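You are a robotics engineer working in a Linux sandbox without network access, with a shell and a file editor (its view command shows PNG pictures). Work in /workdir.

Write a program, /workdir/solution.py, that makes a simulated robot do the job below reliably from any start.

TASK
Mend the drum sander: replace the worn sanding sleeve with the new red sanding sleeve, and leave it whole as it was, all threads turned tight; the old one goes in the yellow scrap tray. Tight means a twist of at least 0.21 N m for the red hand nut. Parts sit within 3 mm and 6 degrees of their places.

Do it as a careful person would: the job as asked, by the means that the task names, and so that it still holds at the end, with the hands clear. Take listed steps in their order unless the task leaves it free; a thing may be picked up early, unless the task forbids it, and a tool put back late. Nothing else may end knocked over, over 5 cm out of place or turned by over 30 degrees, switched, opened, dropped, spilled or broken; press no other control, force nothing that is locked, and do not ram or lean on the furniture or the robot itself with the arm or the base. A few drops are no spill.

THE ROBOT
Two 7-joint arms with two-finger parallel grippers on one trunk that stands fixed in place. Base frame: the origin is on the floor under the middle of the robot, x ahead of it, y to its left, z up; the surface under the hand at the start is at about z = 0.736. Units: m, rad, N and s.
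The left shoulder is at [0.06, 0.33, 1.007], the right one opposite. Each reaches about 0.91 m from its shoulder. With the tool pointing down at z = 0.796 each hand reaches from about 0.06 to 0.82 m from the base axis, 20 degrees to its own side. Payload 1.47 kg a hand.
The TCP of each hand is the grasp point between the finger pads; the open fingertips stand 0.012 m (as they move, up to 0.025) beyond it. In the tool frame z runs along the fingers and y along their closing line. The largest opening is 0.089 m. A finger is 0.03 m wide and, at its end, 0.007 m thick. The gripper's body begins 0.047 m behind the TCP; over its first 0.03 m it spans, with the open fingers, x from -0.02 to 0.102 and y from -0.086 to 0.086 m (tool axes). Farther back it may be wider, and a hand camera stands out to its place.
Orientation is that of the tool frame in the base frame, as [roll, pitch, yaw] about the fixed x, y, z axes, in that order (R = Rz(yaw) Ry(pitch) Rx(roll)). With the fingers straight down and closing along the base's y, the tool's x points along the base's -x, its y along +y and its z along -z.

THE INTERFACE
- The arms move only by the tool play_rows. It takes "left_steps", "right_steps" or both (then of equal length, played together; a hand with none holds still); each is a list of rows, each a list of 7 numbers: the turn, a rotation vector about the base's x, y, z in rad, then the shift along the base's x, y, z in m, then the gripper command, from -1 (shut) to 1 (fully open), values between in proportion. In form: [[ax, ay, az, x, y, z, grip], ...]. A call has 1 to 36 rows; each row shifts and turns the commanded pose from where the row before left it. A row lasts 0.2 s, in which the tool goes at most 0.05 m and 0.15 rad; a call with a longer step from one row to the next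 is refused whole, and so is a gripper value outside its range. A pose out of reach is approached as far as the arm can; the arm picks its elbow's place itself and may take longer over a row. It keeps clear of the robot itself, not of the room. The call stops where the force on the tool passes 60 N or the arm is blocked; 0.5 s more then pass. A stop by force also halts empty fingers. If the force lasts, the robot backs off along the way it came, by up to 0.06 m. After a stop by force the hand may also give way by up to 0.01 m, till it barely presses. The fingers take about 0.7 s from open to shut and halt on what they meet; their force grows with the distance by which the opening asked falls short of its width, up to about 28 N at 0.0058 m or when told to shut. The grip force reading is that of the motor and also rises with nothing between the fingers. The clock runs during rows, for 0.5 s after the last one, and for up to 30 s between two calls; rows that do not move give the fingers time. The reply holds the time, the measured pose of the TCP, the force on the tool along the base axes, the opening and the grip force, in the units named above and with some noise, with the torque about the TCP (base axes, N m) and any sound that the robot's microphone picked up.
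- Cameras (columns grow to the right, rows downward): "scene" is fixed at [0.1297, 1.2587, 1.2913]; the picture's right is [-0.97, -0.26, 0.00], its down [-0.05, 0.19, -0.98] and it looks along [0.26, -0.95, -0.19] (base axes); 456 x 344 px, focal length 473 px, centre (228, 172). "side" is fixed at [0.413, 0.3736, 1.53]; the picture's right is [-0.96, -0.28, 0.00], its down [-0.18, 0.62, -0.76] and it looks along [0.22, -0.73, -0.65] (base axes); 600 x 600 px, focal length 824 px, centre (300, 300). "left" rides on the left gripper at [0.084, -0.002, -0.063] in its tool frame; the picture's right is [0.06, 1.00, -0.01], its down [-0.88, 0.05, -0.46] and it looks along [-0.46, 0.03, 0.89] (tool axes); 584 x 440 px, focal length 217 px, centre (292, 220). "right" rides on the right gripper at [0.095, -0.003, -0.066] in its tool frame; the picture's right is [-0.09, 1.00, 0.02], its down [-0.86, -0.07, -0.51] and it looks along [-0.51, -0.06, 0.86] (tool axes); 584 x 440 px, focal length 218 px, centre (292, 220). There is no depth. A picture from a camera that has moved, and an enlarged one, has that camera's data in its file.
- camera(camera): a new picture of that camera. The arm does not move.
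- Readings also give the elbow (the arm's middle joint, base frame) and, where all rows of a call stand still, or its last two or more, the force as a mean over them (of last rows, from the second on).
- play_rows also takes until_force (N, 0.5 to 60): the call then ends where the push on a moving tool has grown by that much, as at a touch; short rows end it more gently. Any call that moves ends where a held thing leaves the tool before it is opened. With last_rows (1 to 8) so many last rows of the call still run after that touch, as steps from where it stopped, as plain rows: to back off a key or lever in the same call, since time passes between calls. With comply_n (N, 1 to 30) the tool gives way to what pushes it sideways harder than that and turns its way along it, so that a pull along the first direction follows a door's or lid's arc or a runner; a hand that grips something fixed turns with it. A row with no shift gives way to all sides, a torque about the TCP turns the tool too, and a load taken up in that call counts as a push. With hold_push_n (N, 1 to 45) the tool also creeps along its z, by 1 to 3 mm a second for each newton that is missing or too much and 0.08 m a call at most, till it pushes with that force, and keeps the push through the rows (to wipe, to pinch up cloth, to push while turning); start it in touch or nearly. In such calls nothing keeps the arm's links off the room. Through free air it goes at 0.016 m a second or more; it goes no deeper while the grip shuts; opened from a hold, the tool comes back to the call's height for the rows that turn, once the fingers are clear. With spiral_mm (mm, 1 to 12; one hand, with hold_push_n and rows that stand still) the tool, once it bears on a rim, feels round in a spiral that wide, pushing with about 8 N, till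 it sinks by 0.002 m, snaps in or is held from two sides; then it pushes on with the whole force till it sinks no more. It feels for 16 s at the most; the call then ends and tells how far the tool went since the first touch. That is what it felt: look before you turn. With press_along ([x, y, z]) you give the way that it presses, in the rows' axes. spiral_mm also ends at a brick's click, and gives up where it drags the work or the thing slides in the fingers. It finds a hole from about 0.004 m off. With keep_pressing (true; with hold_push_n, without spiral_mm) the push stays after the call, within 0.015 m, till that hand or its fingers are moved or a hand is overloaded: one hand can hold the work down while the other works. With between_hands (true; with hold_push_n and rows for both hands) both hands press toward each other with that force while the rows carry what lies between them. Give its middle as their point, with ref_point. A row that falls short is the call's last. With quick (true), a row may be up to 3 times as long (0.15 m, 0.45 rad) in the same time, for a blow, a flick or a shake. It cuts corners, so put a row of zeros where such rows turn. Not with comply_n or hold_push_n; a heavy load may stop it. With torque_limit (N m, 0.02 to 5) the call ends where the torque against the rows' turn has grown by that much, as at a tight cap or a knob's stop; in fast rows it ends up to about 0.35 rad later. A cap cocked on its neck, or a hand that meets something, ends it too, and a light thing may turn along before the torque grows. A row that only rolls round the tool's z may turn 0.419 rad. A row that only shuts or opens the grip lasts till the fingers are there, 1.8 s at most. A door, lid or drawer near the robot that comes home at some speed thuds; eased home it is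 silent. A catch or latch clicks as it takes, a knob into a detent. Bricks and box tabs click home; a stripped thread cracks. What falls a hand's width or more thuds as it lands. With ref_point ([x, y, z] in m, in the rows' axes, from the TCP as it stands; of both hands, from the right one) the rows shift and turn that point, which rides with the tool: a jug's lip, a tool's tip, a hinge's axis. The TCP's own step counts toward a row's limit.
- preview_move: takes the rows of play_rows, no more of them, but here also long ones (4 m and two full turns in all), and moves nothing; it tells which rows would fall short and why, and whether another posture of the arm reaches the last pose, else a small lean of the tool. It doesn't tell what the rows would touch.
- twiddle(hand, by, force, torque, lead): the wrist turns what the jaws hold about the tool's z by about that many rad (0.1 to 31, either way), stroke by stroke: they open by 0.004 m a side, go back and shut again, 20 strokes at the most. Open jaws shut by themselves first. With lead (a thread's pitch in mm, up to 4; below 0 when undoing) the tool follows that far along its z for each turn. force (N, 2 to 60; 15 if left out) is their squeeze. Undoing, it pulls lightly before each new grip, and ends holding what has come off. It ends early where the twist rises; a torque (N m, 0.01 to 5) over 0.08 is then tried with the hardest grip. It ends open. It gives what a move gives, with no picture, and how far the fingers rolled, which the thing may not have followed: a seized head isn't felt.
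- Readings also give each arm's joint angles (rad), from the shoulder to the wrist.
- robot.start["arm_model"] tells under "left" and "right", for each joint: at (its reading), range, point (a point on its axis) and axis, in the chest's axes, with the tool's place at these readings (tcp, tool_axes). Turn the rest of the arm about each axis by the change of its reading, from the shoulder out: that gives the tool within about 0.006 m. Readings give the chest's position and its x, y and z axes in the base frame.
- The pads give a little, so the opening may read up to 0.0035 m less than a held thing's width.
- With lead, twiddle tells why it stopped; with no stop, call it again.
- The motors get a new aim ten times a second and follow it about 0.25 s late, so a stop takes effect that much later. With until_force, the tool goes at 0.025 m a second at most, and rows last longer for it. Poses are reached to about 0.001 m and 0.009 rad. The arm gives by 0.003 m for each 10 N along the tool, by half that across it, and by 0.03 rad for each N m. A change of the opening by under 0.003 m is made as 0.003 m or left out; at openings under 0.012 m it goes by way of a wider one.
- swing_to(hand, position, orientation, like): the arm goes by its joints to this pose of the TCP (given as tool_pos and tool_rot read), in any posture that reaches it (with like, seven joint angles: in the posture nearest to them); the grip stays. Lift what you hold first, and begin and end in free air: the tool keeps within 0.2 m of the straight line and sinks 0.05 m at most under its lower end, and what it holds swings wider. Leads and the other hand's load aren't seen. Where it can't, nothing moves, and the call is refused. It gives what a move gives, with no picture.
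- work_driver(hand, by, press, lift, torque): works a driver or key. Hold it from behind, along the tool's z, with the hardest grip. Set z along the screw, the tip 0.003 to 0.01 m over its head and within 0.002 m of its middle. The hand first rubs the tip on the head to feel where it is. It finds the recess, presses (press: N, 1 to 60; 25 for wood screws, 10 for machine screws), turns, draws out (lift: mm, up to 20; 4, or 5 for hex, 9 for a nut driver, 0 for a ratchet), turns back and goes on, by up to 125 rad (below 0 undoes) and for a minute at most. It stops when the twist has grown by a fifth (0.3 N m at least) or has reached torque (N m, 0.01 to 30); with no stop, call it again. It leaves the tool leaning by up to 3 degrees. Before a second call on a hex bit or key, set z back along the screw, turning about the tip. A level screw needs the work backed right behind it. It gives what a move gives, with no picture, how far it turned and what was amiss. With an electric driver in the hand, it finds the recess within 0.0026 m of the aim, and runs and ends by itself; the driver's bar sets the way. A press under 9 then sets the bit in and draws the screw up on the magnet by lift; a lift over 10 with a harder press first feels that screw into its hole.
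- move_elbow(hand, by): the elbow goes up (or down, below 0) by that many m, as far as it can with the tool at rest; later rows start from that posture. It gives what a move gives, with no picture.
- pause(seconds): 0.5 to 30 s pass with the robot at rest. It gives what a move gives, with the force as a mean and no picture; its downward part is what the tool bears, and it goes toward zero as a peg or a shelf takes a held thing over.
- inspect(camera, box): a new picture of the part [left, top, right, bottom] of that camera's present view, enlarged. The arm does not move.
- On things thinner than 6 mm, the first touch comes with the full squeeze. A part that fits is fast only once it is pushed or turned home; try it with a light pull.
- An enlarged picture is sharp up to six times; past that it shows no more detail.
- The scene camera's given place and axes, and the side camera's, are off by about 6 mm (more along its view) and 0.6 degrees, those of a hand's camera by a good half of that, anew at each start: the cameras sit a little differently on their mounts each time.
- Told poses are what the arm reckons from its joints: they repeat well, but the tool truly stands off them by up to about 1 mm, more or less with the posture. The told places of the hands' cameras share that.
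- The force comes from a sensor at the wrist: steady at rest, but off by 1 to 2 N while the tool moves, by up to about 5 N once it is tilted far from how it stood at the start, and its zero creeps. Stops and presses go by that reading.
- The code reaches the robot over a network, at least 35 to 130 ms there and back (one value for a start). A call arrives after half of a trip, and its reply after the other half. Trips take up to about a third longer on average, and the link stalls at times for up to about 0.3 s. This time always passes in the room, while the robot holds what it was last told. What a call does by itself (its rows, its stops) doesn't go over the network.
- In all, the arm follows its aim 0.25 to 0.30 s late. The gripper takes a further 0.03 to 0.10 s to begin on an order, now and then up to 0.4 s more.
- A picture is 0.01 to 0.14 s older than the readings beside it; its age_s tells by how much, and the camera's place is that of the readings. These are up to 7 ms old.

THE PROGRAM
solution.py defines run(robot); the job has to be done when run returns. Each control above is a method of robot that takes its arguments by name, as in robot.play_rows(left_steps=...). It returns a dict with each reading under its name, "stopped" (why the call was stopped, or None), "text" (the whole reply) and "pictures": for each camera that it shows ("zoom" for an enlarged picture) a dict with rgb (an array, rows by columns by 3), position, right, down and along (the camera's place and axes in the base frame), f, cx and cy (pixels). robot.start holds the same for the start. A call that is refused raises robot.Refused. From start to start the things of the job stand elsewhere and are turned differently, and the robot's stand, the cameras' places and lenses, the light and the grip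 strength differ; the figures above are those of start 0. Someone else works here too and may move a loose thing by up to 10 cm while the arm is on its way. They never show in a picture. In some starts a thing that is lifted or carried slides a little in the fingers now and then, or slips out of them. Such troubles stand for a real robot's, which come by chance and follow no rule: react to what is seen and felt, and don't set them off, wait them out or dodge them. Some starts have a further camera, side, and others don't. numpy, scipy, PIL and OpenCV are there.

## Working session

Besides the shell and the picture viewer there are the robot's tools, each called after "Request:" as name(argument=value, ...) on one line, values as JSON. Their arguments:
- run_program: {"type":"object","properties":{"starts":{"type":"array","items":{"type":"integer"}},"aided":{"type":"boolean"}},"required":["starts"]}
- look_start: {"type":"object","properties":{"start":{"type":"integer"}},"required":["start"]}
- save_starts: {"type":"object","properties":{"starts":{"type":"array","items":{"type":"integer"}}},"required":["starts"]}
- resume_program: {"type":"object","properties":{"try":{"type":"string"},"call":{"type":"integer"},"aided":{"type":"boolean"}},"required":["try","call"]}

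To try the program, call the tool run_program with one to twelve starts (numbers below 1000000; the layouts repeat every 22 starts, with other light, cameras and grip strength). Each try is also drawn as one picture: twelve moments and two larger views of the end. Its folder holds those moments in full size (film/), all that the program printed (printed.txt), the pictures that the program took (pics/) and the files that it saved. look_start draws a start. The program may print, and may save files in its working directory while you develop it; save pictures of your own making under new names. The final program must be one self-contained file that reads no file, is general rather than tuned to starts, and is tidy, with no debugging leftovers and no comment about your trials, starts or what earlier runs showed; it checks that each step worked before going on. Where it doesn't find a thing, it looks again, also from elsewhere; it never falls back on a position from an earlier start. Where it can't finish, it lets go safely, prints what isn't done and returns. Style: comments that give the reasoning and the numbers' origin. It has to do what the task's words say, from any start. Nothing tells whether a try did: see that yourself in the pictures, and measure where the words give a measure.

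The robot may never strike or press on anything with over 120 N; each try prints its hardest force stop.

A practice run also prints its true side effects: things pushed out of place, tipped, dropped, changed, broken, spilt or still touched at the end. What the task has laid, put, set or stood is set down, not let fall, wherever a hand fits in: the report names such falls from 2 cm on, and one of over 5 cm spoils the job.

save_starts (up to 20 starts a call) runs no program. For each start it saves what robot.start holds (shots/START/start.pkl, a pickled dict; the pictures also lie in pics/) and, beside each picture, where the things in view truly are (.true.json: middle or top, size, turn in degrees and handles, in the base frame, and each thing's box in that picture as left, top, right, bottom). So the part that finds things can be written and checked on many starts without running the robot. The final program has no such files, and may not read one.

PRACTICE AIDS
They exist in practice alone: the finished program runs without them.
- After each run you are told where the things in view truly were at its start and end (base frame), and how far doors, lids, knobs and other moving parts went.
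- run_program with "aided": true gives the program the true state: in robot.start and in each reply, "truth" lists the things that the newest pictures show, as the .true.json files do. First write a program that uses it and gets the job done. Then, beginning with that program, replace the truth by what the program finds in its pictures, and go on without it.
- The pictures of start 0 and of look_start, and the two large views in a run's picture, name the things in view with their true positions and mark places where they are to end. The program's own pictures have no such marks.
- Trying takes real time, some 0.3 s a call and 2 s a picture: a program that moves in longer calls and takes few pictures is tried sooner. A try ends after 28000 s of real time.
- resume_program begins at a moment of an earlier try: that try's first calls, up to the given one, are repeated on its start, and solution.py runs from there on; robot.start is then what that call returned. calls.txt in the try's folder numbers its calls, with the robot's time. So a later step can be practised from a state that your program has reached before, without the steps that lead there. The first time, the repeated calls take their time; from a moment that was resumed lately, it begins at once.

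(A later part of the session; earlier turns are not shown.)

```bash
cd /workdir && cat src/g_place.py src/h_scout.py
```

```text
# ------------------------------------------------------------- what is where

# Heights over the table in mm at scale 1.
SPINDLE = [Ring(7.75, 0, 0, 158.0), Ring(6.0, 0, 158.0, 176.5)]
PITCH = 1.75 * MM  # M12 coarse
PLATE_HALF, PLATE_TOP = 0.062, 0.011
TRAY_HALVES, TRAY_TOP, TRAY_FLOOR = np.arange(0.058, 0.074, 0.0025), 0.025, 0.004

# How each part is handled.  seat: its foot over the table, and width: what the
# fingers span; tips: the fingertips over its foot (all mm at scale 1).
# lean: the spindle is too long for the hand to come straight down on the
# flange and the sleeve, so it leans until the palm passes the spindle's end.
Handling = namedtuple("Handling", "rings red seat width tips lean")
HANDLING = {
    "hand nut": Handling(NUT, True, 160.0, 40.5, 5.0, 0),
    "washer": Handling(WASHER, False, 154.9, 34.6, 0.8, 0),
    "brush wheel": Handling(WHEEL, False, 120.4, 36.7, 21.8, 0),
    "spacer": Handling(SPACER, False, 99.9, 27.4, 10.0, 0),
    "flange": Handling(FLANGE, False, 91.8, 59.1, 0.5, 39),
    "worn sleeve": Handling(SLEEVE, False, 30.7, 55.9, 39.0, 49),
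    "new sleeve": Handling(SLEEVE, True, 30.7, 55.9, 39.0, 49),
}


class Workplace:
    """Keeps track of the things, and moves the hand among them."""

    def __init__(self, robot):
        self.robot = robot
        self.arm = Arm(robot, "right")
        self.camera = Camera(robot, self.arm)
        self.bench = self.planner = self.plate = self.tray = None
        self.parts = {name: Part(name, how.rings) for name, how in HANDLING.items()}
        self.nut = self.parts["hand nut"]
        self.spindle, self.drum = Part("spindle", SPINDLE), Part("drum", DRUM)
        self.hold = None  # the held part, and the tool's pose that goes with its pose
        self.tried = []  # tool poses that this step has used without getting done

    @property
    def load(self):
        """The held part, brought up to the hand's present pose."""
        if not self.hold:
            return None
        part, tool = self.hold
        part.pose = part.pose.carried(tool, self.arm.tool)
        self.hold = part, self.arm.tool
        return part

    @property
    def spindle_top(self):
        return self.spindle.pose.pos[2] + self.spindle.height

    def seat(self, part):
        return self.spindle.pose.pos + HANDLING[part.name].seat * part.mm * UP

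    def on_spindle(self, point):
        return length((point - self.spindle.pose.pos)[:2]) < 0.008

    def lift_at(self, foot):
        """How far a part at this place has to rise to be free."""
        return (self.spindle_top + 0.012 if self.on_spindle(foot) else self.bench.table + 0.08) - foot[2]

    def others(self, part=None):
        """The other turned things whose place is known."""
        return [other for other in [*self.parts.values(), self.spindle, self.drum]
                if other is not part and not other.lost]

    def posts(self, but_at=None):
        """The things of the job as cylinders, but for the parts at one place."""
        posts = [post for part in self.others(self.load) for post in part.posts()
                 if but_at is None or length((part.middle - but_at)[:2]) > 0.008]
        for square in filter(None, (self.plate, self.tray)):
            posts += square.posts(solid=square is self.plate)
        return posts

    def place_sander(self, foot, scale):
        """Set the whole stack by the point where its axis meets the table."""
        for part in [*self.parts.values(), self.spindle, self.drum]:
            part.scale = scale
        self.spindle.found_at(Pose(foot, UPRIGHT))
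        for name in ("washer", "brush wheel", "spacer", "flange", "worn sleeve"):
            self.parts[name].found_at(Pose(self.seat(self.parts[name]), UPRIGHT))
        self.drum.found_at(self.parts["worn sleeve"].pose)

    def correct_heights(self, error):
        """A touch has shown that all lies so much higher than it looked."""
        for part in self.others():
            part.pose = part.pose.shifted(error * UP)
        self.bench.table += error
        self.camera.error[2] -= error

    def go_to_best(self, tools, dislikes=0.0, lift=0.0, work=None, opening=None):
        """Go to lift over the best of these tool poses, and return it.

        work is the place whose parts the hand is meant to come near.
        """
        merits, postures = self.planner.rate(tools, lift, opening or self.arm.opening,
                                             self.posts(but_at=work))
        options = stacked(tools)
        for tool in self.tried:
            apart = length(options.pos - tool.pos) + 0.05 * length(turn_between(options.rot, tool.rot))
            dislikes = dislikes + 0.01 * (apart < 0.02)
        # The balls round the hand are a few millimetres too large.
        costs = dislikes - merits - 2 * merits.clip(None, 0.005)
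        for row, best in sorted(np.argwhere(merits > -0.008), key=lambda cell: costs[tuple(cell)])[:40]:
            if self.planner.travel(tools[best].shifted(lift * UP), postures[row, best], self.posts(), self.load):
                return tools[best]
        raise Trouble("there is no free way for the hand")


# ------------------------------------------------------------ finding things

GOOD_MATCH = 0.45  # true fits give 0.6 to 0.9, wood grain and shadows up to 0.3


class Scout(Workplace):
    """Finds the things: at first all of them, later those that went astray."""

    def __init__(self, robot):
        super().__init__(robot)
        self.first_views, self.first_parts = [], []

    def look_along(self, tools):
        """Pictures from stations, while nothing is known of the bench yet.

        The elbow is swung inward, away from any wall beside the robot.
        """
        views = []
        for tool, posture in zip(tools, self.arm.chain.solve(stacked(tools), swing=-0.8)[0]):
            if not self.arm.swing(tool, posture):
                raise Trouble("the arm found no way to a viewpoint")
            views.append(self.camera.look())
        return views

    def look_from(self, tool):
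        self.go_to_best([tool])
        return self.camera.look()

    def survey(self, offset):
        """Calibrate the camera, map the bench and find the things on it."""
        def stations(y):
            return [self.camera.tool_for(np.add([x, y, 1.2], offset)) for x in (0.50, 0.58, 0.66)]

        # The stations lie before the robot's chest, well over all that
        # stands on the table.
        self.arm.set_fingers(0.0)
        rows = [self.look_along(stations(y)[::way])[::way] for y, way in ((0.10, 1), (-0.08, -1), (-0.26, 1))]
        self.camera.calibrate(sum(rows, []))
        self.map_bench(rows)
        # One more row to the right, as far as the wall has proved to allow.
        for y in (-0.46, -0.40):
            if self.planner.merits(stations(y), 0.0, 0.0, []).min() > 0.027:
                rows.append([self.look_from(tool) for tool in stations(y)])
                self.map_bench(rows)
                break

        views = sum(rows, [])
        self.find_sander(views)
        self.find_new_sleeve(views)
        spots = self.colour_spots(views, "yellow", TRAY_TOP, 0.06)
        if not spots or not self.sight_tray(views, spots[0], reach=0.03):
            raise Trouble("the scrap tray is not in sight")
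        self.bench.forget(self.spindle.middle, 0.085, 0.25)
        self.bench.forget(self.parts["new sleeve"].middle, 0.055, 0.10)
        self.bench.forget(self.tray.middle, 0.105, 0.06)
        self.first_views = views
        self.first_parts = [part.at(part.pose) for part in self.others()]

    def map_bench(self, rows):
        self.bench = Bench([pair for row in rows for pair in zip(row, row[1:])])
        self.planner = Planner(self.arm, self.camera, self.bench)

    def colour_spots(self, views, colour, height, radius, weight=1.0):
        """The likeliest places of a thing at a height: only there do all the
        views agree on its colour."""
        points = self.bench.points(height, split=2)
        score = disc_mean(colour_share(views, colour, points, 3), radius / 0.005) * weight
        return [points[cell] for cell in peaks(score, 0.02)]

    def find_sander(self, views):
        """The sander is the red nut that stands over a blue plate."""
        plate = disc_mean(colour_share(views, "blue", self.bench.points(PLATE_TOP, split=2), 3), 12)
        guesses = [guess for spot in self.colour_spots(views, "red", 0.168, 0.018, plate)[:2]
                   for sink in np.arange(0.003, 0.028, 0.004)
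                   for guess in self.nut.at(Pose(spot - sink * UP, UPRIGHT), 0.95).spins()]
        nut, match = fit(best_guess(guesses, views, grid(0.009, 0.0015)), views, [0.003] * 3 + [0, 0, 0.2, 0])
        if match < 0.3:
            raise Trouble("the sander is not in sight")
        self.nut.found_at(nut.pose)
        self.place_sander(np.r_[nut.pose.pos[:2], self.bench.table], 0.95)
        self.plate, _ = find_square(views, "blue", self.spindle.pose.pos + PLATE_TOP * UP, 0.0,
                                    [0.95 * PLATE_HALF], self.others())

    def find_new_sleeve(self, views):
        sleeve = self.parts["new sleeve"]
        guesses = [sleeve.at(Pose(spot - 0.03 * UP, UPRIGHT))
                   for spot in self.colour_spots(views, "red", 0.03, 0.035)[:4]]
        found, match = fit(best_guess(guesses, views, grid(0.024, 0.0015)), views, [0.003] * 3 + [0] * 4)
        if match < 0.35:
            raise Trouble("the new sleeve is not in sight")
        sleeve.found_at(found.pose)

    def sight_tray(self, views, near, reach, least=0.25):
        """Look for the tray within reach of a place; tells whether at least
        that share of it shows there."""
        tray, share = find_square(views, "yellow", near, reach, TRAY_HALVES, self.others())
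        if share > least:
            self.tray = tray
        return share > least

    def confirm(self, part, reach=0.02):
        """Look whether the part lies about where it is thought to.  Its exact
        place is taken over, or else it counts as lost."""
        view = self.camera.look_closely(part.middle, min(part.radius, 0.03) + reach + 0.015)
        others = self.others(part)
        guess = best_guess(part.spins(), [view], grid(reach, MM), others)
        found, match = fit(guess, [view], [0.003, 0.003, 0.0003, 0, 0, 0.2, 0], others)
        part.lost = match < GOOD_MATCH
        if not part.lost:
            part.pose = found.pose
        return not part.lost

    def look_from_two_sides(self, spot):
        """Two enlarged pictures of a spot, from far enough apart to give its depth."""
        places = np.array([turn(angle * DEG * UP) @ [radius, 0, 0] for radius in (0.07, 0.14)
                           for angle in range(0, 360, 30)]) + np.r_[spot[:2], self.bench.table + 0.36]
        tools = [self.camera.tool_for(place, bearing(place), 20 * DEG) for place in places]
        near = spot + 0.01 * UP + grid(0.02, 0.01)
        dislikes = 0.05 * np.array([np.any([other.hides(near, place) for other in self.others()], axis=0).mean()
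                                    for place in places])
        views = []
        for _ in range(2):
            self.go_to_best(tools, dislikes)
            views.append(self.camera.look_closely(spot + 0.01 * UP, 0.125))
            dislikes = dislikes + (0.17 - length(places - views[-1].camera.pos)).clip(0)
        return views

    def examine(self, part, spot):
        """Look for a part round a spot: flat within 11 cm, or any way up within 5 cm."""
        views, others = self.look_from_two_sides(spot), self.others(part)
        guesses = []
        if length((spot - self.spindle.middle)[:2]) < 0.05:
            # It may have come back onto the spindle, at any height.
            heights = np.arange(self.seat(part)[2] - MM, self.spindle_top + 2 * MM, 1.5 * MM)
            guesses.append(best_guess(
                [guess for height in heights
                 for guess in part.at(Pose(np.r_[self.spindle.middle[:2], height], UPRIGHT)).spins()],
                views, grid(2 * MM, MM), others))
        # Flat, propped on an edge, on its side, and upside down where that differs.
        for tilt in (0, 20, 90, 160, 180)[:5 if len(part.rings) > 1 else 3]:
            if tilt % 180:
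                turns, tiles = range(0, 360, 12), grid(0.034, 0.033)
            else:
                turns, tiles = range(0, 60 if part is self.nut else 1, 10), grid(0.1, 0.033)
            ways = [part.resting(spot + tile, turn(angle * DEG * UP) @ turn([tilt * DEG, 0, 0]))
                    for tile in tiles for angle in turns]
            guess = best_guess(ways, views[:1], grid(0.017, 1.5 * MM), others)
            depths = np.outer(np.arange(-15, 40) * MM, unit(views[0].camera.pos - guess.middle))
            guesses.append(best_guess([guess], views, depths, others))
        fits = [fit(guess, views, [0.003] * 3 + [0.15] * 3 + [0], others) for guess in guesses]
        found, match = max(((found, match - found.overlap(others)) for found, match in fits),
                           key=lambda result: result[1])
        red = np.concatenate([view.is_colour("red", view.outline(found, others)[1]) for view in views])
        if match > GOOD_MATCH and (red.mean() > 0.25) == HANDLING[part.name].red:
            part.found_at(found.pose)
        return not part.lost

    def changed_spots(self, part):
        """Where the table looks other than in the survey, the likeliest first."""
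        points = self.bench.points(0.008, split=2)
        known = self.first_parts + self.others()
        changes = np.array([change(view, self.look_from(view.tool), points, known) for view in self.first_views])
        share = np.nansum(changes, axis=0) / (np.isfinite(changes).sum(axis=0) + 0.5)
        score = disc_mean(share * np.kron(self.bench.heights < 5, np.ones((2, 2))), part.radius / 0.005)
        score /= 1 + length(points - part.middle) / 0.5
        return [points[cell] - 0.008 * UP for cell in peaks(score, 0.03)[:6]]

    def seek(self, part):
        """Find a lost part: under its last known place, on top of the
        sander, or wherever something new lies."""
        self.arm.set_fingers(0.0)
        spots = [np.r_[part.middle[:2], self.bench.table]]
        if length((part.middle - self.spindle.middle)[:2]) < 0.12:
            spots.insert(0, self.seat(part) - 0.01 * UP)
        if not (any(self.examine(part, spot) for spot in spots)
                or any(self.examine(part, spot) for spot in self.changed_spots(part))):
            raise Trouble("it is nowhere to be seen")
```

```bash
cd /workdir && cat src/i_hands.py
```

```text
# ---------------------------------------------------------- taking, putting

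# Beyond these leans the camera, or the hand's back, would meet the table.
LEANS = np.array([-20, 60]) * DEG
SLEEVE_SQUEEZE = 3.3 * MM  # gives about 10 N, under which a sleeve stays round


def righting(part, rot):
    """The turn about the closing line that sets a held part most nearly
    upright, and the tilt that is then left."""
    needed = np.arctan2(np.cross(part.axis, UP) @ rot[:, 1], part.axis[2])
    turns = np.clip(needed + 2 * np.pi * np.array([0, -1, 1]), *(LEANS - lean_of(rot)))
    left = abs(wrapped(needed - turns))
    return turns[left.argmin()], left.min()


class Handler(Scout):
    """Takes parts and puts them down."""

    def opening_for(self, part):
        """Fingers open this far pass the part with 7 mm a side."""
        return (2 * part.radius if part is self.nut else HANDLING[part.name].width * part.mm) + 0.014

    def grip_pose(self, part, heading, lean):
        """The tool pose that takes a part.

        The more the hand leans, the nearer an upright part's axis runs to the
        fingers' low corner, for only that corner reaches down beside it.  The
        nut stays farther in, since two of its lobes have to meet each pad.
        """
        how, rot = HANDLING[part.name], attitude(heading, lean)
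        tip, slope = fingertip(how.width * part.mm), abs(np.sin(lean))
        if part.tilt > 45 * DEG:
            room = part.middle[2] - part.lowest - 0.002 - FINGER_HALF_WIDTH * slope
            return Pose(part.middle - rot @ [0, 0, tip - min(0.012, room / np.cos(lean))], rot)
        across = FINGER_HALF_WIDTH * np.clip(lean / DEG / (45 if part.rings is NUT else 20), -1, 1)
        height = how.tips * part.mm + (FINGER_HALF_WIDTH - abs(across)) * slope
        return Pose(part.pose.to_base(height * UP) - rot @ [-across, 0, tip], rot)

    def lean_for(self, part):
        """The least lean with which the part can be handled at the spindle."""
        seated, least = part.at(Pose(self.seat(part), UPRIGHT)), HANDLING[part.name].lean * DEG
        for lean in least + np.arange(0, 22, 3) * DEG:
            tool = self.grip_pose(seated, bearing(seated.middle), lean)
            if spare_reach(tool.shifted((self.lift_at(seated.pose.pos) + 0.01) * UP)) > 0.006:
                break
        return lean

    def across_flats(self, heading, rounding=np.round):
        """The nearest heading at which each pad meets two lobes of the nut."""
        lobe = np.arctan2(self.nut.pose.rot[1, 0], self.nut.pose.rot[0, 0])
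        return lobe + rounding((heading - lobe) / (60 * DEG)) * 60 * DEG

    def approach(self, part):
        """Go over a part, and return the tool pose that takes it."""
        facing, wanted = bearing(part.middle), self.lean_for(part)
        if 8 * DEG < part.tilt < 172 * DEG:
            # The fingers have to close along its one level diameter.
            headings = np.arctan2(part.axis[1], part.axis[0]) + np.array([0, np.pi])
        elif part is self.nut:
            headings = self.across_flats(facing) + np.arange(6) * 60 * DEG
        else:
            headings = facing + np.arange(-165, 166, 15) * DEG
        leans = wanted + np.array([0, 5, 10]) * DEG
        if not self.on_spindle(part.middle):
            leans = np.r_[leans, np.linspace(*LEANS, 8)]
        tools, dislikes = [], []
        for heading in headings:
            for lean in leans:
                tools.append(self.grip_pose(part, heading, lean))
                swing, tilt = righting(part, tools[-1].rot)
                awkward = min(abs(lean + swing - wanted), 0.25) + 0.2 * tilt
                dislikes.append(0.004 * abs(wrapped(heading - facing)) + 0.1 * awkward)
        return self.go_to_best(tools, np.array(dislikes), self.lift_for(part), part.middle)

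    def lift_for(self, part):
        return max(self.lift_at(np.r_[part.middle[:2], part.lowest]),
                   0.0 if self.on_spindle(part.middle) else 0.045)

    def take(self, part):
        """Take a part off the spindle or up from where it lies."""
        self.arm.set_fingers(self.opening_for(part))
        planned = part.middle
        tool = self.approach(part)
        if not self.on_spindle(planned):
            if not self.confirm(part) or length(part.middle - planned) > 0.008:
                raise Trouble("it is not where it was")
        self.tried.append(tool)
        heading = heading_of(tool.rot)
        if part is self.nut and abs(part.axis[2]) > np.cos(8 * DEG):
            heading = self.across_flats(heading)
        tool, lift = self.grip_pose(part, heading, lean_of(tool.rot)), self.lift_for(part)
        self.arm.settle(tool.shifted(lift * UP))
        self.come_down_on(part, tool)
        self.grasp(part)
        self.rise(lift)
        self.tried.pop()

    def come_down_on(self, part, tool):
        """Lower the open fingers round a part.

        The washer and the flange leave no room for error in height, so for
        them the fingertips feel the table, or the washer's face on the hub.
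        """
        arm, how = self.arm, HANDLING[part.name]
        on_hub = part.rings is WASHER and self.on_spindle(part.middle)
        by_touch = on_hub or part.height < 0.01 and not self.on_spindle(part.middle)
        if on_hub:
            arm.set_fingers(2 * part.radius - 0.011)
        # The tips come forward as the fingers shut.
        gain = (fingertip(how.width * part.mm) - fingertip(arm.opening)) * -tool.rot[2, 2]
        error = 0.0
        if arm.feel(tool.pos[2] - 0.006 * by_touch):
            error = arm.tool.pos[2] + gain + 0.7 * MM - on_hub * part.height - tool.pos[2]
            if error > (0.004 if by_touch else 0.006):
                raise Trouble("the fingers met something on the way down")
        if on_hub:
            arm.go(arm.aim.shifted(0.003 * UP))
            arm.set_fingers(self.opening_for(part))
            self.correct_heights(error)
        elif by_touch:
            part.pose = part.pose.shifted(error * UP)
        if by_touch or error > 0:
            arm.settle(tool.shifted(error * UP), tolerance=(1.5, 1.5, 0.35))

    def grasp(self, part):
        arm, width = self.arm, HANDLING[part.name].width * part.mm
        arm.set_fingers(width - SLEEVE_SQUEEZE if part.rings is SLEEVE else 0.0)
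        if arm.squeeze < 3 or not width - 0.004 < arm.opening < self.opening_for(part) - 0.012:
            part.lost = True
            raise Trouble("the fingers did not get it")
        arm.least_opening = arm.opening - 0.008
        self.hold = part, arm.tool

    def let_go(self):
        part, self.hold = self.load, None
        self.arm.set_fingers(self.opening_for(part))

    def rise(self, lift):
        """Go straight up; a part that catches on the spindle is not forced."""
        if self.arm.feel(self.arm.tool.pos[2] + lift, force=10):
            raise Trouble("something catches on the way up")

    def measure_load(self):
        """See how the part sits in the fingers now; returns the picture, if it shows that."""
        part, tool = self.load, self.arm.tool
        closing = tool.rot[:, 1]
        view = self.camera.look_closely(part.middle, min(part.radius, 0.03) + 0.02)
        centred = part.pose.shifted(-closing * tool.to_own(part.middle)[1])
        pivot = tool.to_base([0, 0, fingertip(self.arm.opening)])
        # Between two flat pads it can only slide along them and swing.
        for most, reach in ((12, 0.012), (90, 0.02)):
            guesses = [part.at(centred.turned(swing * DEG * closing, pivot))
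                       for swing in range(-most, most + 1, 4)]
            guess = best_guess(guesses, [view], grid(reach, MM, tool.rot.T[::2]), [self.spindle])
            guess = best_guess(guess.spins(), [view], grid(0.002, MM, tool.rot.T[::2]), [self.spindle])
            found, match = fit(guess, [view], [0.003] * 3 + [0.03] * 3 + [0], [self.spindle])
            if match > GOOD_MATCH:
                part.pose = found.pose
                return view
        return None

    def tool_for(self, foot, heading=None):
        """The tool pose that has the held part on that point, as upright as may be."""
        part, tool = self.load, self.arm.tool
        swing, _ = righting(part, tool.rot)
        goal = tool.turned(tool.rot[:, 1] * swing * (abs(swing) > 2 * DEG), part.middle)
        if heading is not None:
            goal = goal.turned((heading - heading_of(goal.rot)) * UP, part.middle)
        turned = part.at(part.pose.carried(tool, goal))
        base = turned.pose.pos if turned.tilt < 5 * DEG else np.r_[turned.middle[:2], turned.lowest]
        return goal.shifted(foot - base)

    def ways_to_put(self, foot):
        turns = np.arange(-120, 121, 15) * DEG
        return [self.tool_for(foot, bearing(foot) + angle) for angle in turns], 0.004 * abs(turns)

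    def carry_over(self, foot):
        self.go_to_best(*self.ways_to_put(foot), self.lift_at(foot), foot, self.opening_for(self.load))

    def parking_spot(self, part):
        """A bare spot near the sander with room for the part and the hand."""
        spots = self.bench.points(0.0).reshape(-1, 3)
        room = self.bench.bare_radius().ravel()
        for post in self.posts():
            room = np.minimum(room, length(spots[:, :2] - [post.x, post.y]) - post.radius)
        room = np.minimum(room, length((spots - self.tray.middle)[:, :2]) - self.tray.half)
        room -= max(part.radius, self.opening_for(part) / 2 + 0.01)
        # The arm works best some 0.55 m from its shoulder.
        span = length((spots - SHOULDER)[:, :2])
        appeal = (np.minimum(room, 0.04) - 0.05 * length(spots - self.spindle.pose.pos)
                  - 0.3 * np.maximum(abs(span - 0.55) - 0.07, 0))
        options = []
        while len(options) < 10 and room.max() > 0.005:
            best = np.where(room > 0.005, appeal, -np.inf).argmax()
            tools, dislikes = self.ways_to_put(spots[best])
            merits = self.planner.merits(tools, 0.08, self.opening_for(part), self.posts())
            options.append((appeal[best] + (merits - dislikes).max(), best))
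            room[length(spots - spots[best]) < 0.04] = 0
        if not options:
            raise Trouble("there is no free spot on the table")
        return spots[max(options)[1]]

    def lower_load(self, height, force):
        """Lower the held part toward a height; tells whether it met anything."""
        return self.arm.feel(self.arm.tool.pos[2] + height - self.load.lowest, force)

    def set_down(self, spot):
        """Lower the held part, which is over spot, until it stands."""
        part = self.load
        self.measure_load()
        self.arm.go(self.tool_for(spot + 0.07 * UP))
        # A touch too high up may only mean that the part has slid meanwhile.
        touched = self.lower_load(spot[2] - 0.012, force=3)
        if self.load.lowest > spot[2] + 0.005:
            self.measure_load()
        if not touched or self.load.lowest > spot[2] + 0.005:
            self.bench.shun(spot)
            raise Trouble("it did not come down where it should")
        self.let_go()
        self.rise(self.lift_at(spot))
        part.lost = part.tilt > 10 * DEG
        if not part.lost:
            part.pose = Pose(np.r_[part.pose.pos[:2], spot[2]], turn(np.cross(part.axis, UP)) @ part.pose.rot)
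        if part.lost or not self.confirm(part):
            raise Trouble("it does not stand upright where it was put")

    def park(self, part):
        spot = self.parking_spot(part)
        self.carry_over(spot)
        self.set_down(spot)

    def scrap(self, part):
        """Stand the held part in the middle of the tray."""
        def floor():
            return np.r_[self.tray.middle[:2], self.bench.table + TRAY_FLOOR]

        def tray_in_sight():
            # From this close, fingers and sleeve hide most of it.
            return self.sight_tray([self.camera.look()], self.tray.middle, reach=0.11, least=0.1)

        planned = floor()
        self.carry_over(planned)
        if not tray_in_sight() or length(floor() - planned) > 0.015:
            views = [self.look_from(view.tool) for view in self.first_views[1::3]]
            if not self.sight_tray(views, self.tray.middle, reach=0.4):
                raise Trouble("the scrap tray is not in sight")
            self.carry_over(floor())
        self.set_down(floor())
        if not tray_in_sight() or self.tray.margin(part.middle) < part.radius - 0.005:
            raise Trouble("it does not stand in the scrap tray")

    def line_up(self):
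        """Hold the part upright and on the axis, just over the spindle."""
        part = self.load
        for _ in range(4):
            view = self.measure_load()
            if not view:
                raise Trouble("it cannot be made out in the fingers")
            if part.rings is SLEEVE:
                # The drum shows through the sleeve, so the camera's errors drop out.
                guess = best_guess([self.drum], [view], grid(0.004, MM), [part, self.spindle])
                drum, match = fit(guess, [view], [0.003, 0.003, 0.002] + [0] * 4, [part, self.spindle])
                if match > GOOD_MATCH:
                    self.drum.pose = Pose(np.r_[drum.middle[:2], self.drum.pose.pos[2]], UPRIGHT)
            if not self.well_held():
                raise Trouble("it has slid in the fingers")
            axis = (self.drum if part.rings is SLEEVE else self.spindle).pose.pos
            goal, before = self.tool_for(np.r_[axis[:2], self.spindle_top + 0.008]), self.arm.tool
            self.arm.settle(goal, tolerance=(0.35, 0.35, 2.0))
            if (length((goal.pos - before.pos)[:2]) < 0.002
                    and length(turn_between(before.rot, goal.rot)) < 3 * DEG):
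                return

    def well_held(self):
        """Whether the load sits about as it has to for work at the spindle."""
        part = self.load
        seated = part.at(Pose(self.seat(part), UPRIGHT))
        tool = self.tool_for(seated.pose.pos)
        lean = lean_of(tool.rot)
        return (righting(part, self.arm.tool.rot)[1] < DEG and -4 * DEG < lean - self.lean_for(part) < 14 * DEG
                and abs(tool.pos[2] - self.grip_pose(seated, 0, lean).pos[2] - 0.003) < 0.007)

    def is_seated(self, part):
        return length(part.pose.pos - self.seat(part)) < 0.003 and part.tilt < 4 * DEG

    def mount(self, part):
        """Slide the held part down the spindle onto its seat."""
        seat = self.seat(part)
        self.carry_over(seat)
        self.line_up()
        for _ in range(4):
            self.lower_load(seat[2] - 0.006, force=5)
            if self.load.pose.pos[2] > seat[2] + 0.003:
                self.measure_load()
            if self.load.pose.pos[2] < seat[2] + 0.003:
                break
            self.arm.feel_round(8)
        else:
            raise Trouble("it does not go down to its seat")
        self.let_go()
        part.pose = Pose(seat, UPRIGHT)
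        self.rise(self.lift_at(seat))
        if not self.confirm(part, reach=0.003):
            raise Trouble("it is not to be seen on its seat")
```

```bash
cd /workdir && cat src/j_job.py dev_tail.py sm.sh t_pl.py t_mock.py ed.py
```

```text
# ------------------------------------------------------------------- the job

TIGHT = 0.33  # N m: the 0.21 asked for, and a margin for friction and the sensor


class Job(Handler):
    """The nut, and the order of the work."""

    def __init__(self, robot):
        super().__init__(robot)
        self.steps = [("take off", name, self.park)
                      for name in ("hand nut", "washer", "brush wheel", "spacer", "flange")]
        self.steps.append(("scrap", "worn sleeve", self.scrap))
        self.steps += [("put on", name, self.mount)
                       for name in ("new sleeve", "flange", "spacer", "brush wheel", "washer")]
        self.steps.append(("screw on", "hand nut", self.screw_on))

    def stroke_range(self):
        """The lean, and the headings between which the hand can swing on the nut."""
        headings = bearing(self.spindle.middle) + np.arange(-130, 131, 10) * DEG
        nut, best = self.nut.at(Pose(self.seat(self.nut), UPRIGHT)), (0, 0, 0, 0)
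        for lean in np.arange(0, 22, 3) * DEG:
            tools = [self.grip_pose(nut, heading, lean) for heading in headings]
            free = self.planner.merits(tools, 0.04, 0.06, self.posts(but_at=nut.middle)) > 0.008
            for span in ndimage.find_objects(ndimage.label(free)[0]):
                first, last = headings[span][[0, -1]]
                best = max(best, ((last - first + DEG) // (60 * DEG), -lean, first, last))
        if not best[0]:
            raise Trouble("there is no room to turn the nut")
        return -best[1], best[2], best[3]

    def measure_sander(self):
        """Fix axis, heights and scale from close by, and from several sides."""
        lean, first, last = self.stroke_range()
        nut, wheel, views = self.nut, self.parts["brush wheel"], []
        self.arm.set_fingers(WIDEST)
        for heading in np.linspace(last, first, 3):
            self.go_to_best([self.grip_pose(nut, heading, lean)], lift=0.035, work=nut.middle)
            views.append(self.camera.look_closely(nut.pose.pos, 0.05))
        guesses = [guess for rise in np.arange(-4, 5) * MM
                   for guess in nut.at(nut.pose.shifted(rise * UP)).spins()]
        nut, nut_match = fit(best_guess(guesses, views, grid(3 * MM, MM)), views,
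                             [0.003] * 3 + [0, 0, 0.2, 0.03])
        guesses = [wheel.at(Pose(nut.pose.pos - drop * UP, UPRIGHT), nut.scale)
                   for drop in np.arange(35, 47) * MM]
        wheel, wheel_match = fit(best_guess(guesses, views, grid(MM, MM), [nut]), views,
                                 [0.003] * 3 + [0, 0, 0, 0.03], [nut])
        if min(nut_match, wheel_match) < 0.4:
            raise Trouble("the sander does not look as expected")
        scale = (nut.scale + wheel.scale) / 2
        self.bench.table = wheel.pose.pos[2] - HANDLING[wheel.name].seat * scale * MM
        self.nut.found_at(nut.pose)
        self.place_sander(np.r_[nut.pose.pos[:2], self.bench.table], scale)
        self.plate = self.plate._replace(half=scale * PLATE_HALF)
        self.parts["new sleeve"].pose.pos[2] = self.bench.table

    def sight_nut(self):
        """Measure how high the nut sits on the spindle, and how it is turned."""
        nut = self.nut
        view = self.camera.look_closely(nut.middle, 0.045)
        centred = Pose(np.r_[self.spindle.middle[:2], nut.pose.pos[2]], turn(self.across_flats(0) * UP))
        guess = best_guess(nut.at(centred).spins(), [view], np.outer(np.arange(-8, 9) * MM, UP))
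        found, match = fit(guess, [view], [0.0001, 0.0001, 0.003, 0, 0, 0.2, 0])
        if match < 0.3:
            nut.lost = True
            raise Trouble("it is not to be seen on the spindle")
        nut.pose = Pose(np.r_[centred.pos[:2], found.pose.pos[2]], found.pose.rot)

    def steps_to(self, heading, step=0.3):
        """Even steps of the hand's turn; only an upright hand may take long ones."""
        angle = heading - heading_of(self.arm.aim.rot)
        count = int(abs(angle) / min(step, 0.14 if abs(self.arm.aim.rot[:2, 2]).max() > 1e-3 else 0.4)) + 1
        return [angle / count] * count

    def twist(self, steps, **options):
        """Turn the nut row by row (anticlockwise from above is positive),
        and follow its thread; returns why that stopped early, if it did."""
        aim = self.arm.aim
        return self.arm.play([aim.turned(angle * UP, self.spindle.middle).shifted(PITCH * angle / (2 * np.pi) * UP)
                              for angle in np.cumsum(steps)], **options)

    def torque(self):
        """The torque on the hand about the spindle; a nut resisting tightening gives over 0."""
        arm = self.arm
        return (arm.moment + np.cross(arm.tool.pos - self.spindle.middle, arm.force))[2]

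    def regrip_nut(self, heading, rounding, lean):
        """Let go of the nut, swing round it to about a heading and take it
        again.  Returns the torque reading of the free hand there."""
        arm, nut = self.arm, self.nut
        if self.hold:
            self.let_go()
        self.sight_nut()
        steps = [0] + self.steps_to(self.across_flats(heading, rounding)) + [0]
        headings = heading_of(arm.aim.rot) + np.cumsum(steps)
        if arm.play([self.grip_pose(nut, passed, lean) for passed in headings]):
            raise Trouble("the hand cannot swing round the nut")
        if length(arm.tool.pos - arm.aim.pos) > MM:
            arm.settle(arm.aim)
        zero = self.torque()
        self.grasp(nut)
        return zero

    def reach_round_nut(self, heading, lean):
        """Bring the open fingers down on both sides of the nut."""
        arm, nut = self.arm, self.nut
        arm.set_fingers(self.opening_for(nut))
        tool = self.go_to_best([self.grip_pose(nut, heading, lean)], lift=0.025, work=nut.middle)
        arm.settle(tool.shifted(0.025 * UP))
        self.come_down_on(nut, tool)

    def undo_nut(self):
        """Unscrew the nut and lift it off."""
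        arm, nut = self.arm, self.nut
        lean, first, last = self.stroke_range()
        self.reach_round_nut(first, lean)
        turned = 0.0
        while turned < 2 * np.pi * 0.022 / PITCH:
            self.regrip_nut(first - DEG, np.ceil, lean)
            steps = self.steps_to(last)
            if self.twist(steps):
                raise Trouble("it does not turn")
            turned += max(sum(steps), 0.5)
            # The thread lets go some 4 mm under the spindle's end.
            if self.load.pose.pos[2] > self.spindle_top - 0.007:
                aim = arm.aim
                if not arm.feel(aim.pos[2] + 0.006, force=4):
                    return self.rise(self.lift_for(self.load))
                arm.play([aim])
        raise Trouble("it does not come off its thread")

    def tighten(self, heading, zero):
        """Turn on in steps so small that the twist overshoots little, though
        it rises steeply at the end; tells whether the nut came tight."""
        for _ in range(4):
            missing = TIGHT - (self.torque() - zero)
            if missing < 0.05 or self.twist(self.steps_to(heading, 0.01)[:36], torque_limit=missing):
                break
        # That stop relaxes the arm, so the twist is built up again and read at rest.
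        for _ in range(8):
            if self.torque() - zero > TIGHT:
                return True
            self.twist([-0.008, 0, 0])
        return False

    def screw_on(self, nut):
        """Start the held nut on the thread, run it down and tighten it."""
        arm, seat = self.arm, self.seat(nut)
        lean, first, last = self.stroke_range()
        self.carry_over(seat)
        self.line_up()
        # It sinks 5 mm over the spindle's end before the thread begins.
        self.lower_load(self.spindle_top - 0.012, force=4)
        if self.load.pose.pos[2] > self.spindle_top - 0.0025:
            arm.feel_round(6)
            self.lower_load(self.spindle_top - 0.012, force=4)
        if abs(lean_of(arm.aim.rot) - lean) > 3 * DEG:
            self.let_go()
            self.rise(0.025)
            self.reach_round_nut(last, lean)

        turned, snug = 0.0, False
        while turned < 2 * np.pi * 0.019 / PITCH:
            zero = self.regrip_nut(last + DEG, np.floor, lean)
            if snug and self.tighten(first, zero):
                break
            # A millimetre's lead presses it onto the thread with 3 N.
            arm.aim = arm.aim.shifted(-MM * UP)
            near = self.load.pose.pos[2] < seat[2] + 0.004
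            before = heading_of(arm.aim.rot)
            stop = self.twist(self.steps_to(first, 0.08 if near else 0.3), torque_limit=0.1)
            snug = stop or self.torque() - zero > 0.08
            turned += max(before - heading_of(arm.aim.rot), 1.0)
        else:
            raise Trouble("it does not take to the thread")
        self.let_go()
        self.sight_nut()
        self.rise(0.025)
        if nut.pose.pos[2] > seat[2] + 0.0028:
            raise Trouble("it binds short of its seat")

    def transfer(self, part, put):
        """Take a part and put it somewhere, and try anew after a mishap.

        A part that has fallen over or sits badly in the fingers is first
        stood on a free spot, as upright as the hand can turn it.
        """
        self.tried, failures = [], 0
        for _ in range(10):
            try:
                if not self.hold:
                    failures = 0
                    if part.lost:
                        self.seek(part)
                    if put == self.mount and self.is_seated(part):
                        return None
                    if part is self.nut and self.on_spindle(part.middle):
                        self.undo_nut()
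                    else:
                        self.take(part)
                self.measure_load()
                if put == self.park or self.well_held() and failures < 2:
                    return put(part)
                self.park(part)
            except Trouble as trouble:
                print(f"{part.name}: {trouble}; trying again")
                failures += 1
                self.back_off(part, isinstance(trouble, Dropped), give_up=failures > 2)
        raise Trouble(f"the {part.name} could not be moved")

    def back_off(self, part, dropped, give_up):
        """After a mishap, get the hand up into free air.  What it cannot or
        should not keep, it first stands on whatever is below."""
        arm = self.arm
        try:
            if self.hold and not dropped:
                if not give_up and not arm.feel(arm.tool.pos[2] + max(0, self.lift_at(self.load.pose.pos)), 8):
                    return
                self.lower_load(self.bench.table - 0.02, force=3)
        except Trouble as trouble:
            print(f"{part.name}: {trouble}")
        if self.hold:
            self.let_go()
            part.lost = True
        arm.set_fingers(self.opening_for(part))
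        at_sander = length((arm.tool.pos - self.spindle.middle)[:2]) < 0.04
        height = self.spindle_top + 0.04 if at_sander else self.bench.table + 0.11
        if arm.tool.pos[2] < height:
            arm.feel(height, 10)

    def mend(self):
        left = Arm(self.robot, "left")
        left.go(Pose(np.array([0.28, 0.48, 1.2]), left.tool.rot))
        for offset in ([0, 0, 0], [-0.03, 0.03, 0.01], [-0.06, 0.01, -0.02]):
            try:
                self.survey(offset)
                self.measure_sander()
                break
            except Trouble as trouble:
                print(f"{trouble}; looking again from elsewhere")
                self.withdraw()
        else:
            raise Trouble("the things of the job were not found")
        while self.steps:
            _, name, put = self.steps[0]
            self.transfer(self.parts[name], put)
            self.steps.pop(0)

    def withdraw(self):
        """Put down what is held, and take the hand up out of the way."""
        if self.hold:
            self.back_off(self.load, dropped=False, give_up=True)
        if self.planner:
            self.go_to_best([self.camera.tool_for([0.55, y, 1.2]) for y in (-0.1, 0.0, 0.1)])


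def run(robot):
    job = Job(robot)
    for stage in (job.mend, job.withdraw):
        try:
            stage()
        except Trouble as trouble:
            print(f"Stopped: {trouble}.")
    if job.steps:
        print("Not done: " + ", ".join(f"{verb} the {name}" for verb, name, _ in job.steps) + ".")
    else:
        print("The new sleeve is on, the nut is tight and the old sleeve is in the tray.")


# ======== development logging (not part of the final program)
import pickle as _pk, time as _tm, traceback as _tb, sys as _sys
np.set_printoptions(precision=1, suppress=True, linewidth=220)
_LOG = []; _REC = dict(views=[], fits=[]); _ST = dict(truth=None, n=0, t=0)
_NAMES = {'hand nut': 'red hand nut', 'washer': 'thick washer', 'brush wheel': 'small brush wheel', 'spacer': 'brass spacer', 'flange': 'steel flange', 'worn sleeve': 'worn sanding sleeve', 'new sleeve': 'red sanding sleeve', 'drum': 'rubber drum'}
def _log(*a): _LOG.append(' '.join(str(x) for x in a))
def _where():
    f = _sys._getframe(2); n = []
    while f:
        if f.f_globals is globals() and f.f_code.co_name[0] not in '_<' and f.f_code.co_name not in ('run', 'mend', 'play'): n.append(f.f_code.co_name)
        f = f.f_back
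    return '>'.join(n[::-1][-4:])
class _Proxy:
    def __init__(s, r): s._r = r; s.start = r.start; s.Refused = r.Refused
    def __getattr__(s, name):
        def _call(**k):
            try: r = getattr(s._r, name)(**k); _ST['n'] += 1
            except s.Refused as e: _log('REFUSED', _where(), str(e)[:150], k.get('position'), np.round(k.get('like', 0), 2)); raise
            if r.get('truth') and r.get('pictures'): _ST['truth'] = r['truth']
            o = ' '.join('%s=%s' % (a[:9], b) for a, b in k.items() if not a.endswith('steps') and a not in ('press_along', 'camera', 'box', 'hand', 'position', 'orientation', 'like'))
            if 'like' in k: o = 'dq %.2f' % abs(np.array(k['like']) - r['right_joint angles']).max()
            ex = [l[:130] for l in r['text'].split('\n') if l and not l.startswith(('left', 'right_', 'chest', 'time', 'right joints', 'truth', 'picture'))]
            if name == 'preview_move':
                if 'fall short' in r['text']: _log('  #%d preview' % _ST['n'], _where(), r['text'][:200].replace('\n', ' '))
            elif 'right_tool_pos' in r:
                R = Rotation.from_euler('xyz', r['right_tool_rot']).as_matrix(); _ST['t'] = r['time']
                _log('  #%d t%.0f' % (_ST['n'], r['time']), _where(), o, 'p', np.array(r['right_tool_pos']) * 1000, 'h%.0f l%.0f' % (heading_of(R) / DEG, lean_of(R) / DEG), 'F', np.array(r['right_contact_force']), 'Mz %.3f' % r['right_moment'][2], 'w%.1f g%.0f' % (r['right_gripper_width'] * 1000, r['right_grasp_force']), 'q', np.array(r['right_joint angles'])[[2, 4, 5, 6]], 'ey%.2f' % r['right_elbow'][1], *ex)
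            return r
        return _call
_view0 = Camera._view
def _view(self, picture):
    v = _view0(self, picture); v.truth = _ST['truth']; v.idx = len(_REC['views'])
    _REC['views'].append(dict(pic={**picture, 'rgb': cv2.imencode('.png', picture['rgb'])[1]}, tool=tuple(v.tool), err=self.error.copy(), w=v.opening, truth=v.truth, n=_ST['n'], where=_where())); return v
Camera._view = _view
_fit0 = fit
def fit(part, views, *a, **k):
    q, m = _fit0(part, views, *a, **k); e = ''; T = [t for v in views for t in (v.truth or []) if t['name'] == _NAMES.get(part.name) and 'centre' in t]
    t = min(T, key=lambda t: length(q.middle - t['centre'])) if T else None
    if t: e = 'ERR %s true tilt %s size %s' % ((q.middle - t['centre']) * 1000, t.get('tilt'), t['size'])
    _log('FIT', _where(), part.name, 'v%d' % views[-1].idx, 'm%.2f' % m, q.middle * 1000, 'tilt', q.axis[:2] / DEG, 'T%.0f' % (q.tilt / DEG), 's%.3f' % q.scale, e)
    _REC['fits'].append(dict(name=part.name, views=[v.idx for v in views], pose=tuple(q.pose), scale=q.scale, m=m, where=_where(), truth=t)); return q, m
_best0 = Job.go_to_best; _rate0 = Planner.rate; _touch0 = Job.correct_heights
def _rate(self, *a):
    r = _rate0(self, *a); _ST['merits'] = r[0].max(axis=0); return r
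def _best(self, tools, *a, **k):
    t = _best0(self, tools, *a, **k); _log('MERIT %.0f of %.0f' % (1000 * _ST['merits'][[x is t for x in tools].index(True)], 1000 * _ST['merits'].max())); return t
def _touch(self, h):
    _touch0(self, h); _log('TOUCHERR %.1f' % (h * 1000))
Job.go_to_best = _best; Planner.rate = _rate; Job.correct_heights = _touch
_run0 = run; _init0 = Job.__init__; _print0 = print
def print(*a): _log('SAY', *a); _print0(*a)
def _init(self, robot): _ST['job'] = self; _init0(self, robot)
Job.__init__ = _init
def run(robot):
    t0 = _tm.time(); c0 = _tm.process_time()
    try: _run0(_Proxy(robot))
    except Exception as e: _log(_tb.format_exc()); print('EXC', repr(e)[:200])
    finally:
        j = _ST['job']; _REC.update(error=j.camera.error, white=j.camera.white, scale=j.spindle.scale, tray=j.tray and tuple(j.tray), plate=j.plate and tuple(j.plate), parts={n: tuple(p.pose) for n, p in j.parts.items() if p.pose})
        if j.bench: _REC.update(heights=j.bench.heights, bare=j.bench.bare, table=j.bench.table)
        _log('END calls', _ST['n'], 'pics', len(_REC['views']), 'sim', _ST['t'], 'real %.0f cpu %.0f' % (_tm.time() - t0, _tm.process_time() - c0), 'cam', j.camera.place * 1000, j.camera.error * 1000)
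        open('log.txt', 'w').write('\n'.join(_LOG) + '\n'); _pk.dump(_REC, open('rec.pkl', 'wb'))
#!/bin/bash
# sm.sh RUNNUMBER : one summary per start
for d in $(ls -d runs/$1_* | sort -t t -k3 -n); do echo "== $d $(grep ^END $d/log.txt | cut -d' ' -f2-11)"; grep -n "^SAY\|^REFUSED\|leant\|^HARNESS" $d/log.txt | grep -v "The new sleeve is on" | sed 's/; trying again//; s/SAY //' | cut -c1-${2:-150} | head -${3:-8}; done
from t_mock import *
for run,pos,h,q in (('015_start20',[.45,-.2965,1.0126],-2,[-.1,2.1,-.5,-1.8]),('015_start20',[.533,-.275,.885],-2,[-.1,1.3,-.5,-1.1]),('014_start3',[.5893,-.257,.893],23,[1.2,-1.,-.4,.5]),('014_start8',[.5854,-.086,.885],40,[0,-1.3,-.5,1.0]),('014_start1',[.534,-.566,.88],-42,[-.3,1.3,-.5,-1.])):
    j,r=mock(run); c=j.arm.chain; g=Pose(np.array(pos),attitude(h*DEG,49*DEG))
    Q,ok=c.follow(np.array([[bearing(g.pos-HAND_LENGTH*g.rot[:,2])-q[0],.2,q[0],2.2,*q[1:]]]),stacked([g]),20); setq(j,Q[0]); print(run,Q,ok)
    for n in ('flange','spacer','brush wheel','washer','hand nut'): j.parts[n].lost=True
    j.arm.opening=.05; j.hold=j.parts['new sleeve'],j.arm.tool; j.parts['new sleeve'].pose=Pose(j.arm.tool.pos+[.007,-.001,-.0625],UPRIGHT)
    j.arm.go=lambda g:print('go',g.pos)
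    def sw(g,p): print('swing',g.pos,p,length(c.unfold(p[None])[0].pos-g.pos)); return True
    j.arm.swing=sw; t=time.time()
    j.carry_over(j.seat(j.parts['new sleeve'])); print(time.time()-t)
from rec import *
np.set_printoptions(precision=2,suppress=True,linewidth=200)
class Rb: 
    class Refused(Exception): pass
def mock(run):
    r=Rec(run); rb=Rb(); rb.start=pickle.load(open(f'shots/{r.start%22}/start.pkl','rb')); j=Job(rb)
    b=Bench.__new__(Bench); b.heights,b.bare,b.table,b._distance=r.d['heights'],r.d['bare'],r.d['table'],None
    j.bench=b; j.planner=Planner(j.arm,j.camera,b); j.tray=Square(*r.d['tray']); j.plate=Square(*r.d['plate'])
    f=[f for f in r.fits if 'measure_sander' in f['where']][0]
    j.place_sander(np.r_[f['pose'][0][:2],b.table],r.d['scale'])
    for n,p in r.d['parts'].items(): j.parts[n].found_at(Pose(*p))
    return j,r
def setq(j,q):
    t=j.arm.chain.unfold(np.array([q]))[0]; j.arm.joints=np.array(q); j.arm.tool=j.arm.aim=Pose(t.pos[0],t.rot[0])
if __name__=='__main__':
    j,r=mock('013_start3'); c=j.arm.chain
    for pos,q in (([.5878,-.2532,.8956],[-.9,.5,-.4,0]),([.5872,-.2535,1.0321],[-1.9,.8,.1,-.3])):
        Q,ok=c.follow(np.array([[-q[0],.4,q[0],1.9,*q[1:]]]),stacked([Pose(np.array(pos),attitude(-7*DEG,49*DEG))]),20); setq(j,Q[0]); print(Q,ok)
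        j.arm.opening=.05; j.hold=j.parts['new sleeve'],j.arm.tool; j.parts['new sleeve'].pose=Pose(j.arm.tool.pos+[.007,-.001,-.0625],UPRIGHT)
        j.arm.go=lambda g:print('go',g.pos)
        def sw(g,p):
            print('swing',g.pos,p); print(c.unfold(np.linspace(j.arm.joints,p,6))[0].pos.T)
        j.arm.swing=sw
        j.carry_over(j.seat(j.parts['new sleeve']))
def sub(f,old,new,n=1):
    p='/workdir/src/'+f if not f.startswith('/') else f; s=open(p).read(); assert s.count(old)>=1,('missing',old[:60]); assert n==0 or s.count(old)==n,('count',s.count(old),old[:60]); open(p,'w').write(s.replace(old,new))
def span(f,a,b,new):
    p='/workdir/src/'+f if not f.startswith('/') else f; s=open(p).read(); i=s.index(a); j=s.index(b,i) if b else len(s); open(p,'w').write(s[:i]+new+s[j:])
```

```bash
cd /workdir && ./sm.sh 015 220 10
```

```text
== runs/015_start4 calls 473 pics 84 sim 869.3 real 867 cpu 69
270:flange: the fingers did not get it
== runs/015_start6 calls 534 pics 96 sim 958.7 real 928 cpu 76
308:spacer: it slipped out of the fingers
332:spacer: it slipped out of the fingers
355:spacer: it slipped out of the fingers
381:spacer: it slipped out of the fingers
== runs/015_start7 calls 462 pics 81 sim 858.8 real 870 cpu 62
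== runs/015_start13 calls 515 pics 89 sim 914.7 real 910 cpu 72
253:new sleeve: it is not where it was
== runs/015_start14 calls 357 pics 91 sim 631.4 real 725 cpu 134
40:the sander does not look as expected; looking again from elsewhere
47:REFUSED survey>look_along>swing it found no way there; nothing moved [0.652107630366903, 0.14841353454302567, 1.115599849372989] [ 0.8  0.9  0.1  0.5 -0.5  1.3  0.8]
48:the arm found no way to a viewpoint; looking again from elsewhere
180:hand nut: it did not come down where it should
192:hand nut: it did not come down where it should
204:hand nut: it did not come down where it should
242:hand nut: it did not come down where it should
254:hand nut: it did not come down where it should
266:hand nut: it did not come down where it should
308:hand nut: it did not come down where it should
== runs/015_start15 calls 506 pics 87 sim 886.7 real 889 cpu 61
== runs/015_start16 calls 535 pics 91 sim 966.1 real 969 cpu 75
285:flange: it slipped out of the fingers
403:washer: the fingers did not get it
== runs/015_start17 calls 457 pics 101 sim 740.5 real 774 cpu 101
309:spacer: the fingers did not get it
333:spacer: there is no free way for the hand
350:spacer: it is not where it was
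372:spacer: there is no free way for the hand
393:spacer: there is no free way for the hand
414:spacer: there is no free way for the hand
435:spacer: there is no free way for the hand
456:spacer: there is no free way for the hand
477:spacer: there is no free way for the hand
498:spacer: there is no free way for the hand
== runs/015_start18 calls 456 pics 84 sim 862.1 real 894 cpu 65
== runs/015_start19 calls 220 pics 27 sim 363.9 real 445 cpu 31
113:washer: the fingers met something on the way down
125:washer: the fingers met something on the way down
137:washer: the fingers met something on the way down
149:washer: the fingers met something on the way down
161:washer: the fingers met something on the way down
173:washer: the fingers met something on the way down
185:washer: the fingers met something on the way down
197:washer: the fingers met something on the way down
209:washer: the fingers met something on the way down
227:washer: the fingers met something on the way down
== runs/015_start20 calls 560 pics 95 sim 974.0 real 1007 cpu 72
278:REFUSED carry_over>go_to_best>travel>swing it found no way there; nothing moved [0.6049695598779862, -0.29530301413342264, 0.9816763935587628] [ 0.1 -0.1  0.   2.5  0.  -0.2 -0. ]
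283:REFUSED carry_over>go_to_best>travel>swing it found no way there; nothing moved [0.5674500113705829, -0.29245075047834324, 0.992757521940018] [-0.3 -0.2  0.6  2.6  0.7 -0.1 -0.5]
287:REFUSED carry_over>go_to_best>travel>swing it found no way there; nothing moved [0.626323064620149, -0.29036167773569516, 1.012757521940018] [ 1.8  0.3 -1.7  2.4  0.6  0.  -0.1]
288:REFUSED carry_over>go_to_best>travel>swing it found no way there; nothing moved [0.6051997761672101, -0.2936533917669227, 0.992757521940018] [ 1.9  0.3 -1.8  2.5  0.2 -0.1  0.3]
290:REFUSED carry_over>go_to_best>travel>swing it found no way there; nothing moved [0.5867671047688481, -0.2922476814883095, 0.997757521940018] [ 1.9  0.7 -1.7  2.4  1.1  0.2 -0.3]
292:REFUSED carry_over>go_to_best>travel>swing it found no way there; nothing moved [0.5915529959555939, -0.292211732309378, 0.999007521940018] [ 1.9  0.7 -1.7  2.4  1.1  0.2 -0.2]
293:new sleeve: there is no free way for the hand
297:REFUSED carry_over>go_to_best>travel>swing it found no way there; nothing moved [0.5958671935046731, -0.29330496476174894, 0.9938279997522512] [ 1.9  0.7 -1.7  2.4  1.2  0.2 -0.5]
299:REFUSED carry_over>go_to_best>travel>swing it found no way there; nothing moved [0.5987404520869725, -0.2935647919327423, 0.9954857609080718] [ 1.8  0.7 -1.7  2.4  1.2  0.2 -0.5]
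301:REFUSED carry_over>go_to_best>travel>swing it found no way there; nothing moved [0.6011064207314949, -0.29321885822322696, 0.9909529399483006] [ 1.8  0.7 -1.6  2.4  1.   0.2 -0.2]
== runs/015_start21 calls 494 pics 83 sim 911.7 real 925 cpu 65
235:REFUSED carry_over>go_to_best>travel>swing it found no way there; nothing moved [0.6212844726003025, -0.4441728598634478, 1.0014049272655408] [ 1.4  0.3 -1.6  2.4  0.5 -0.   0. ]
```

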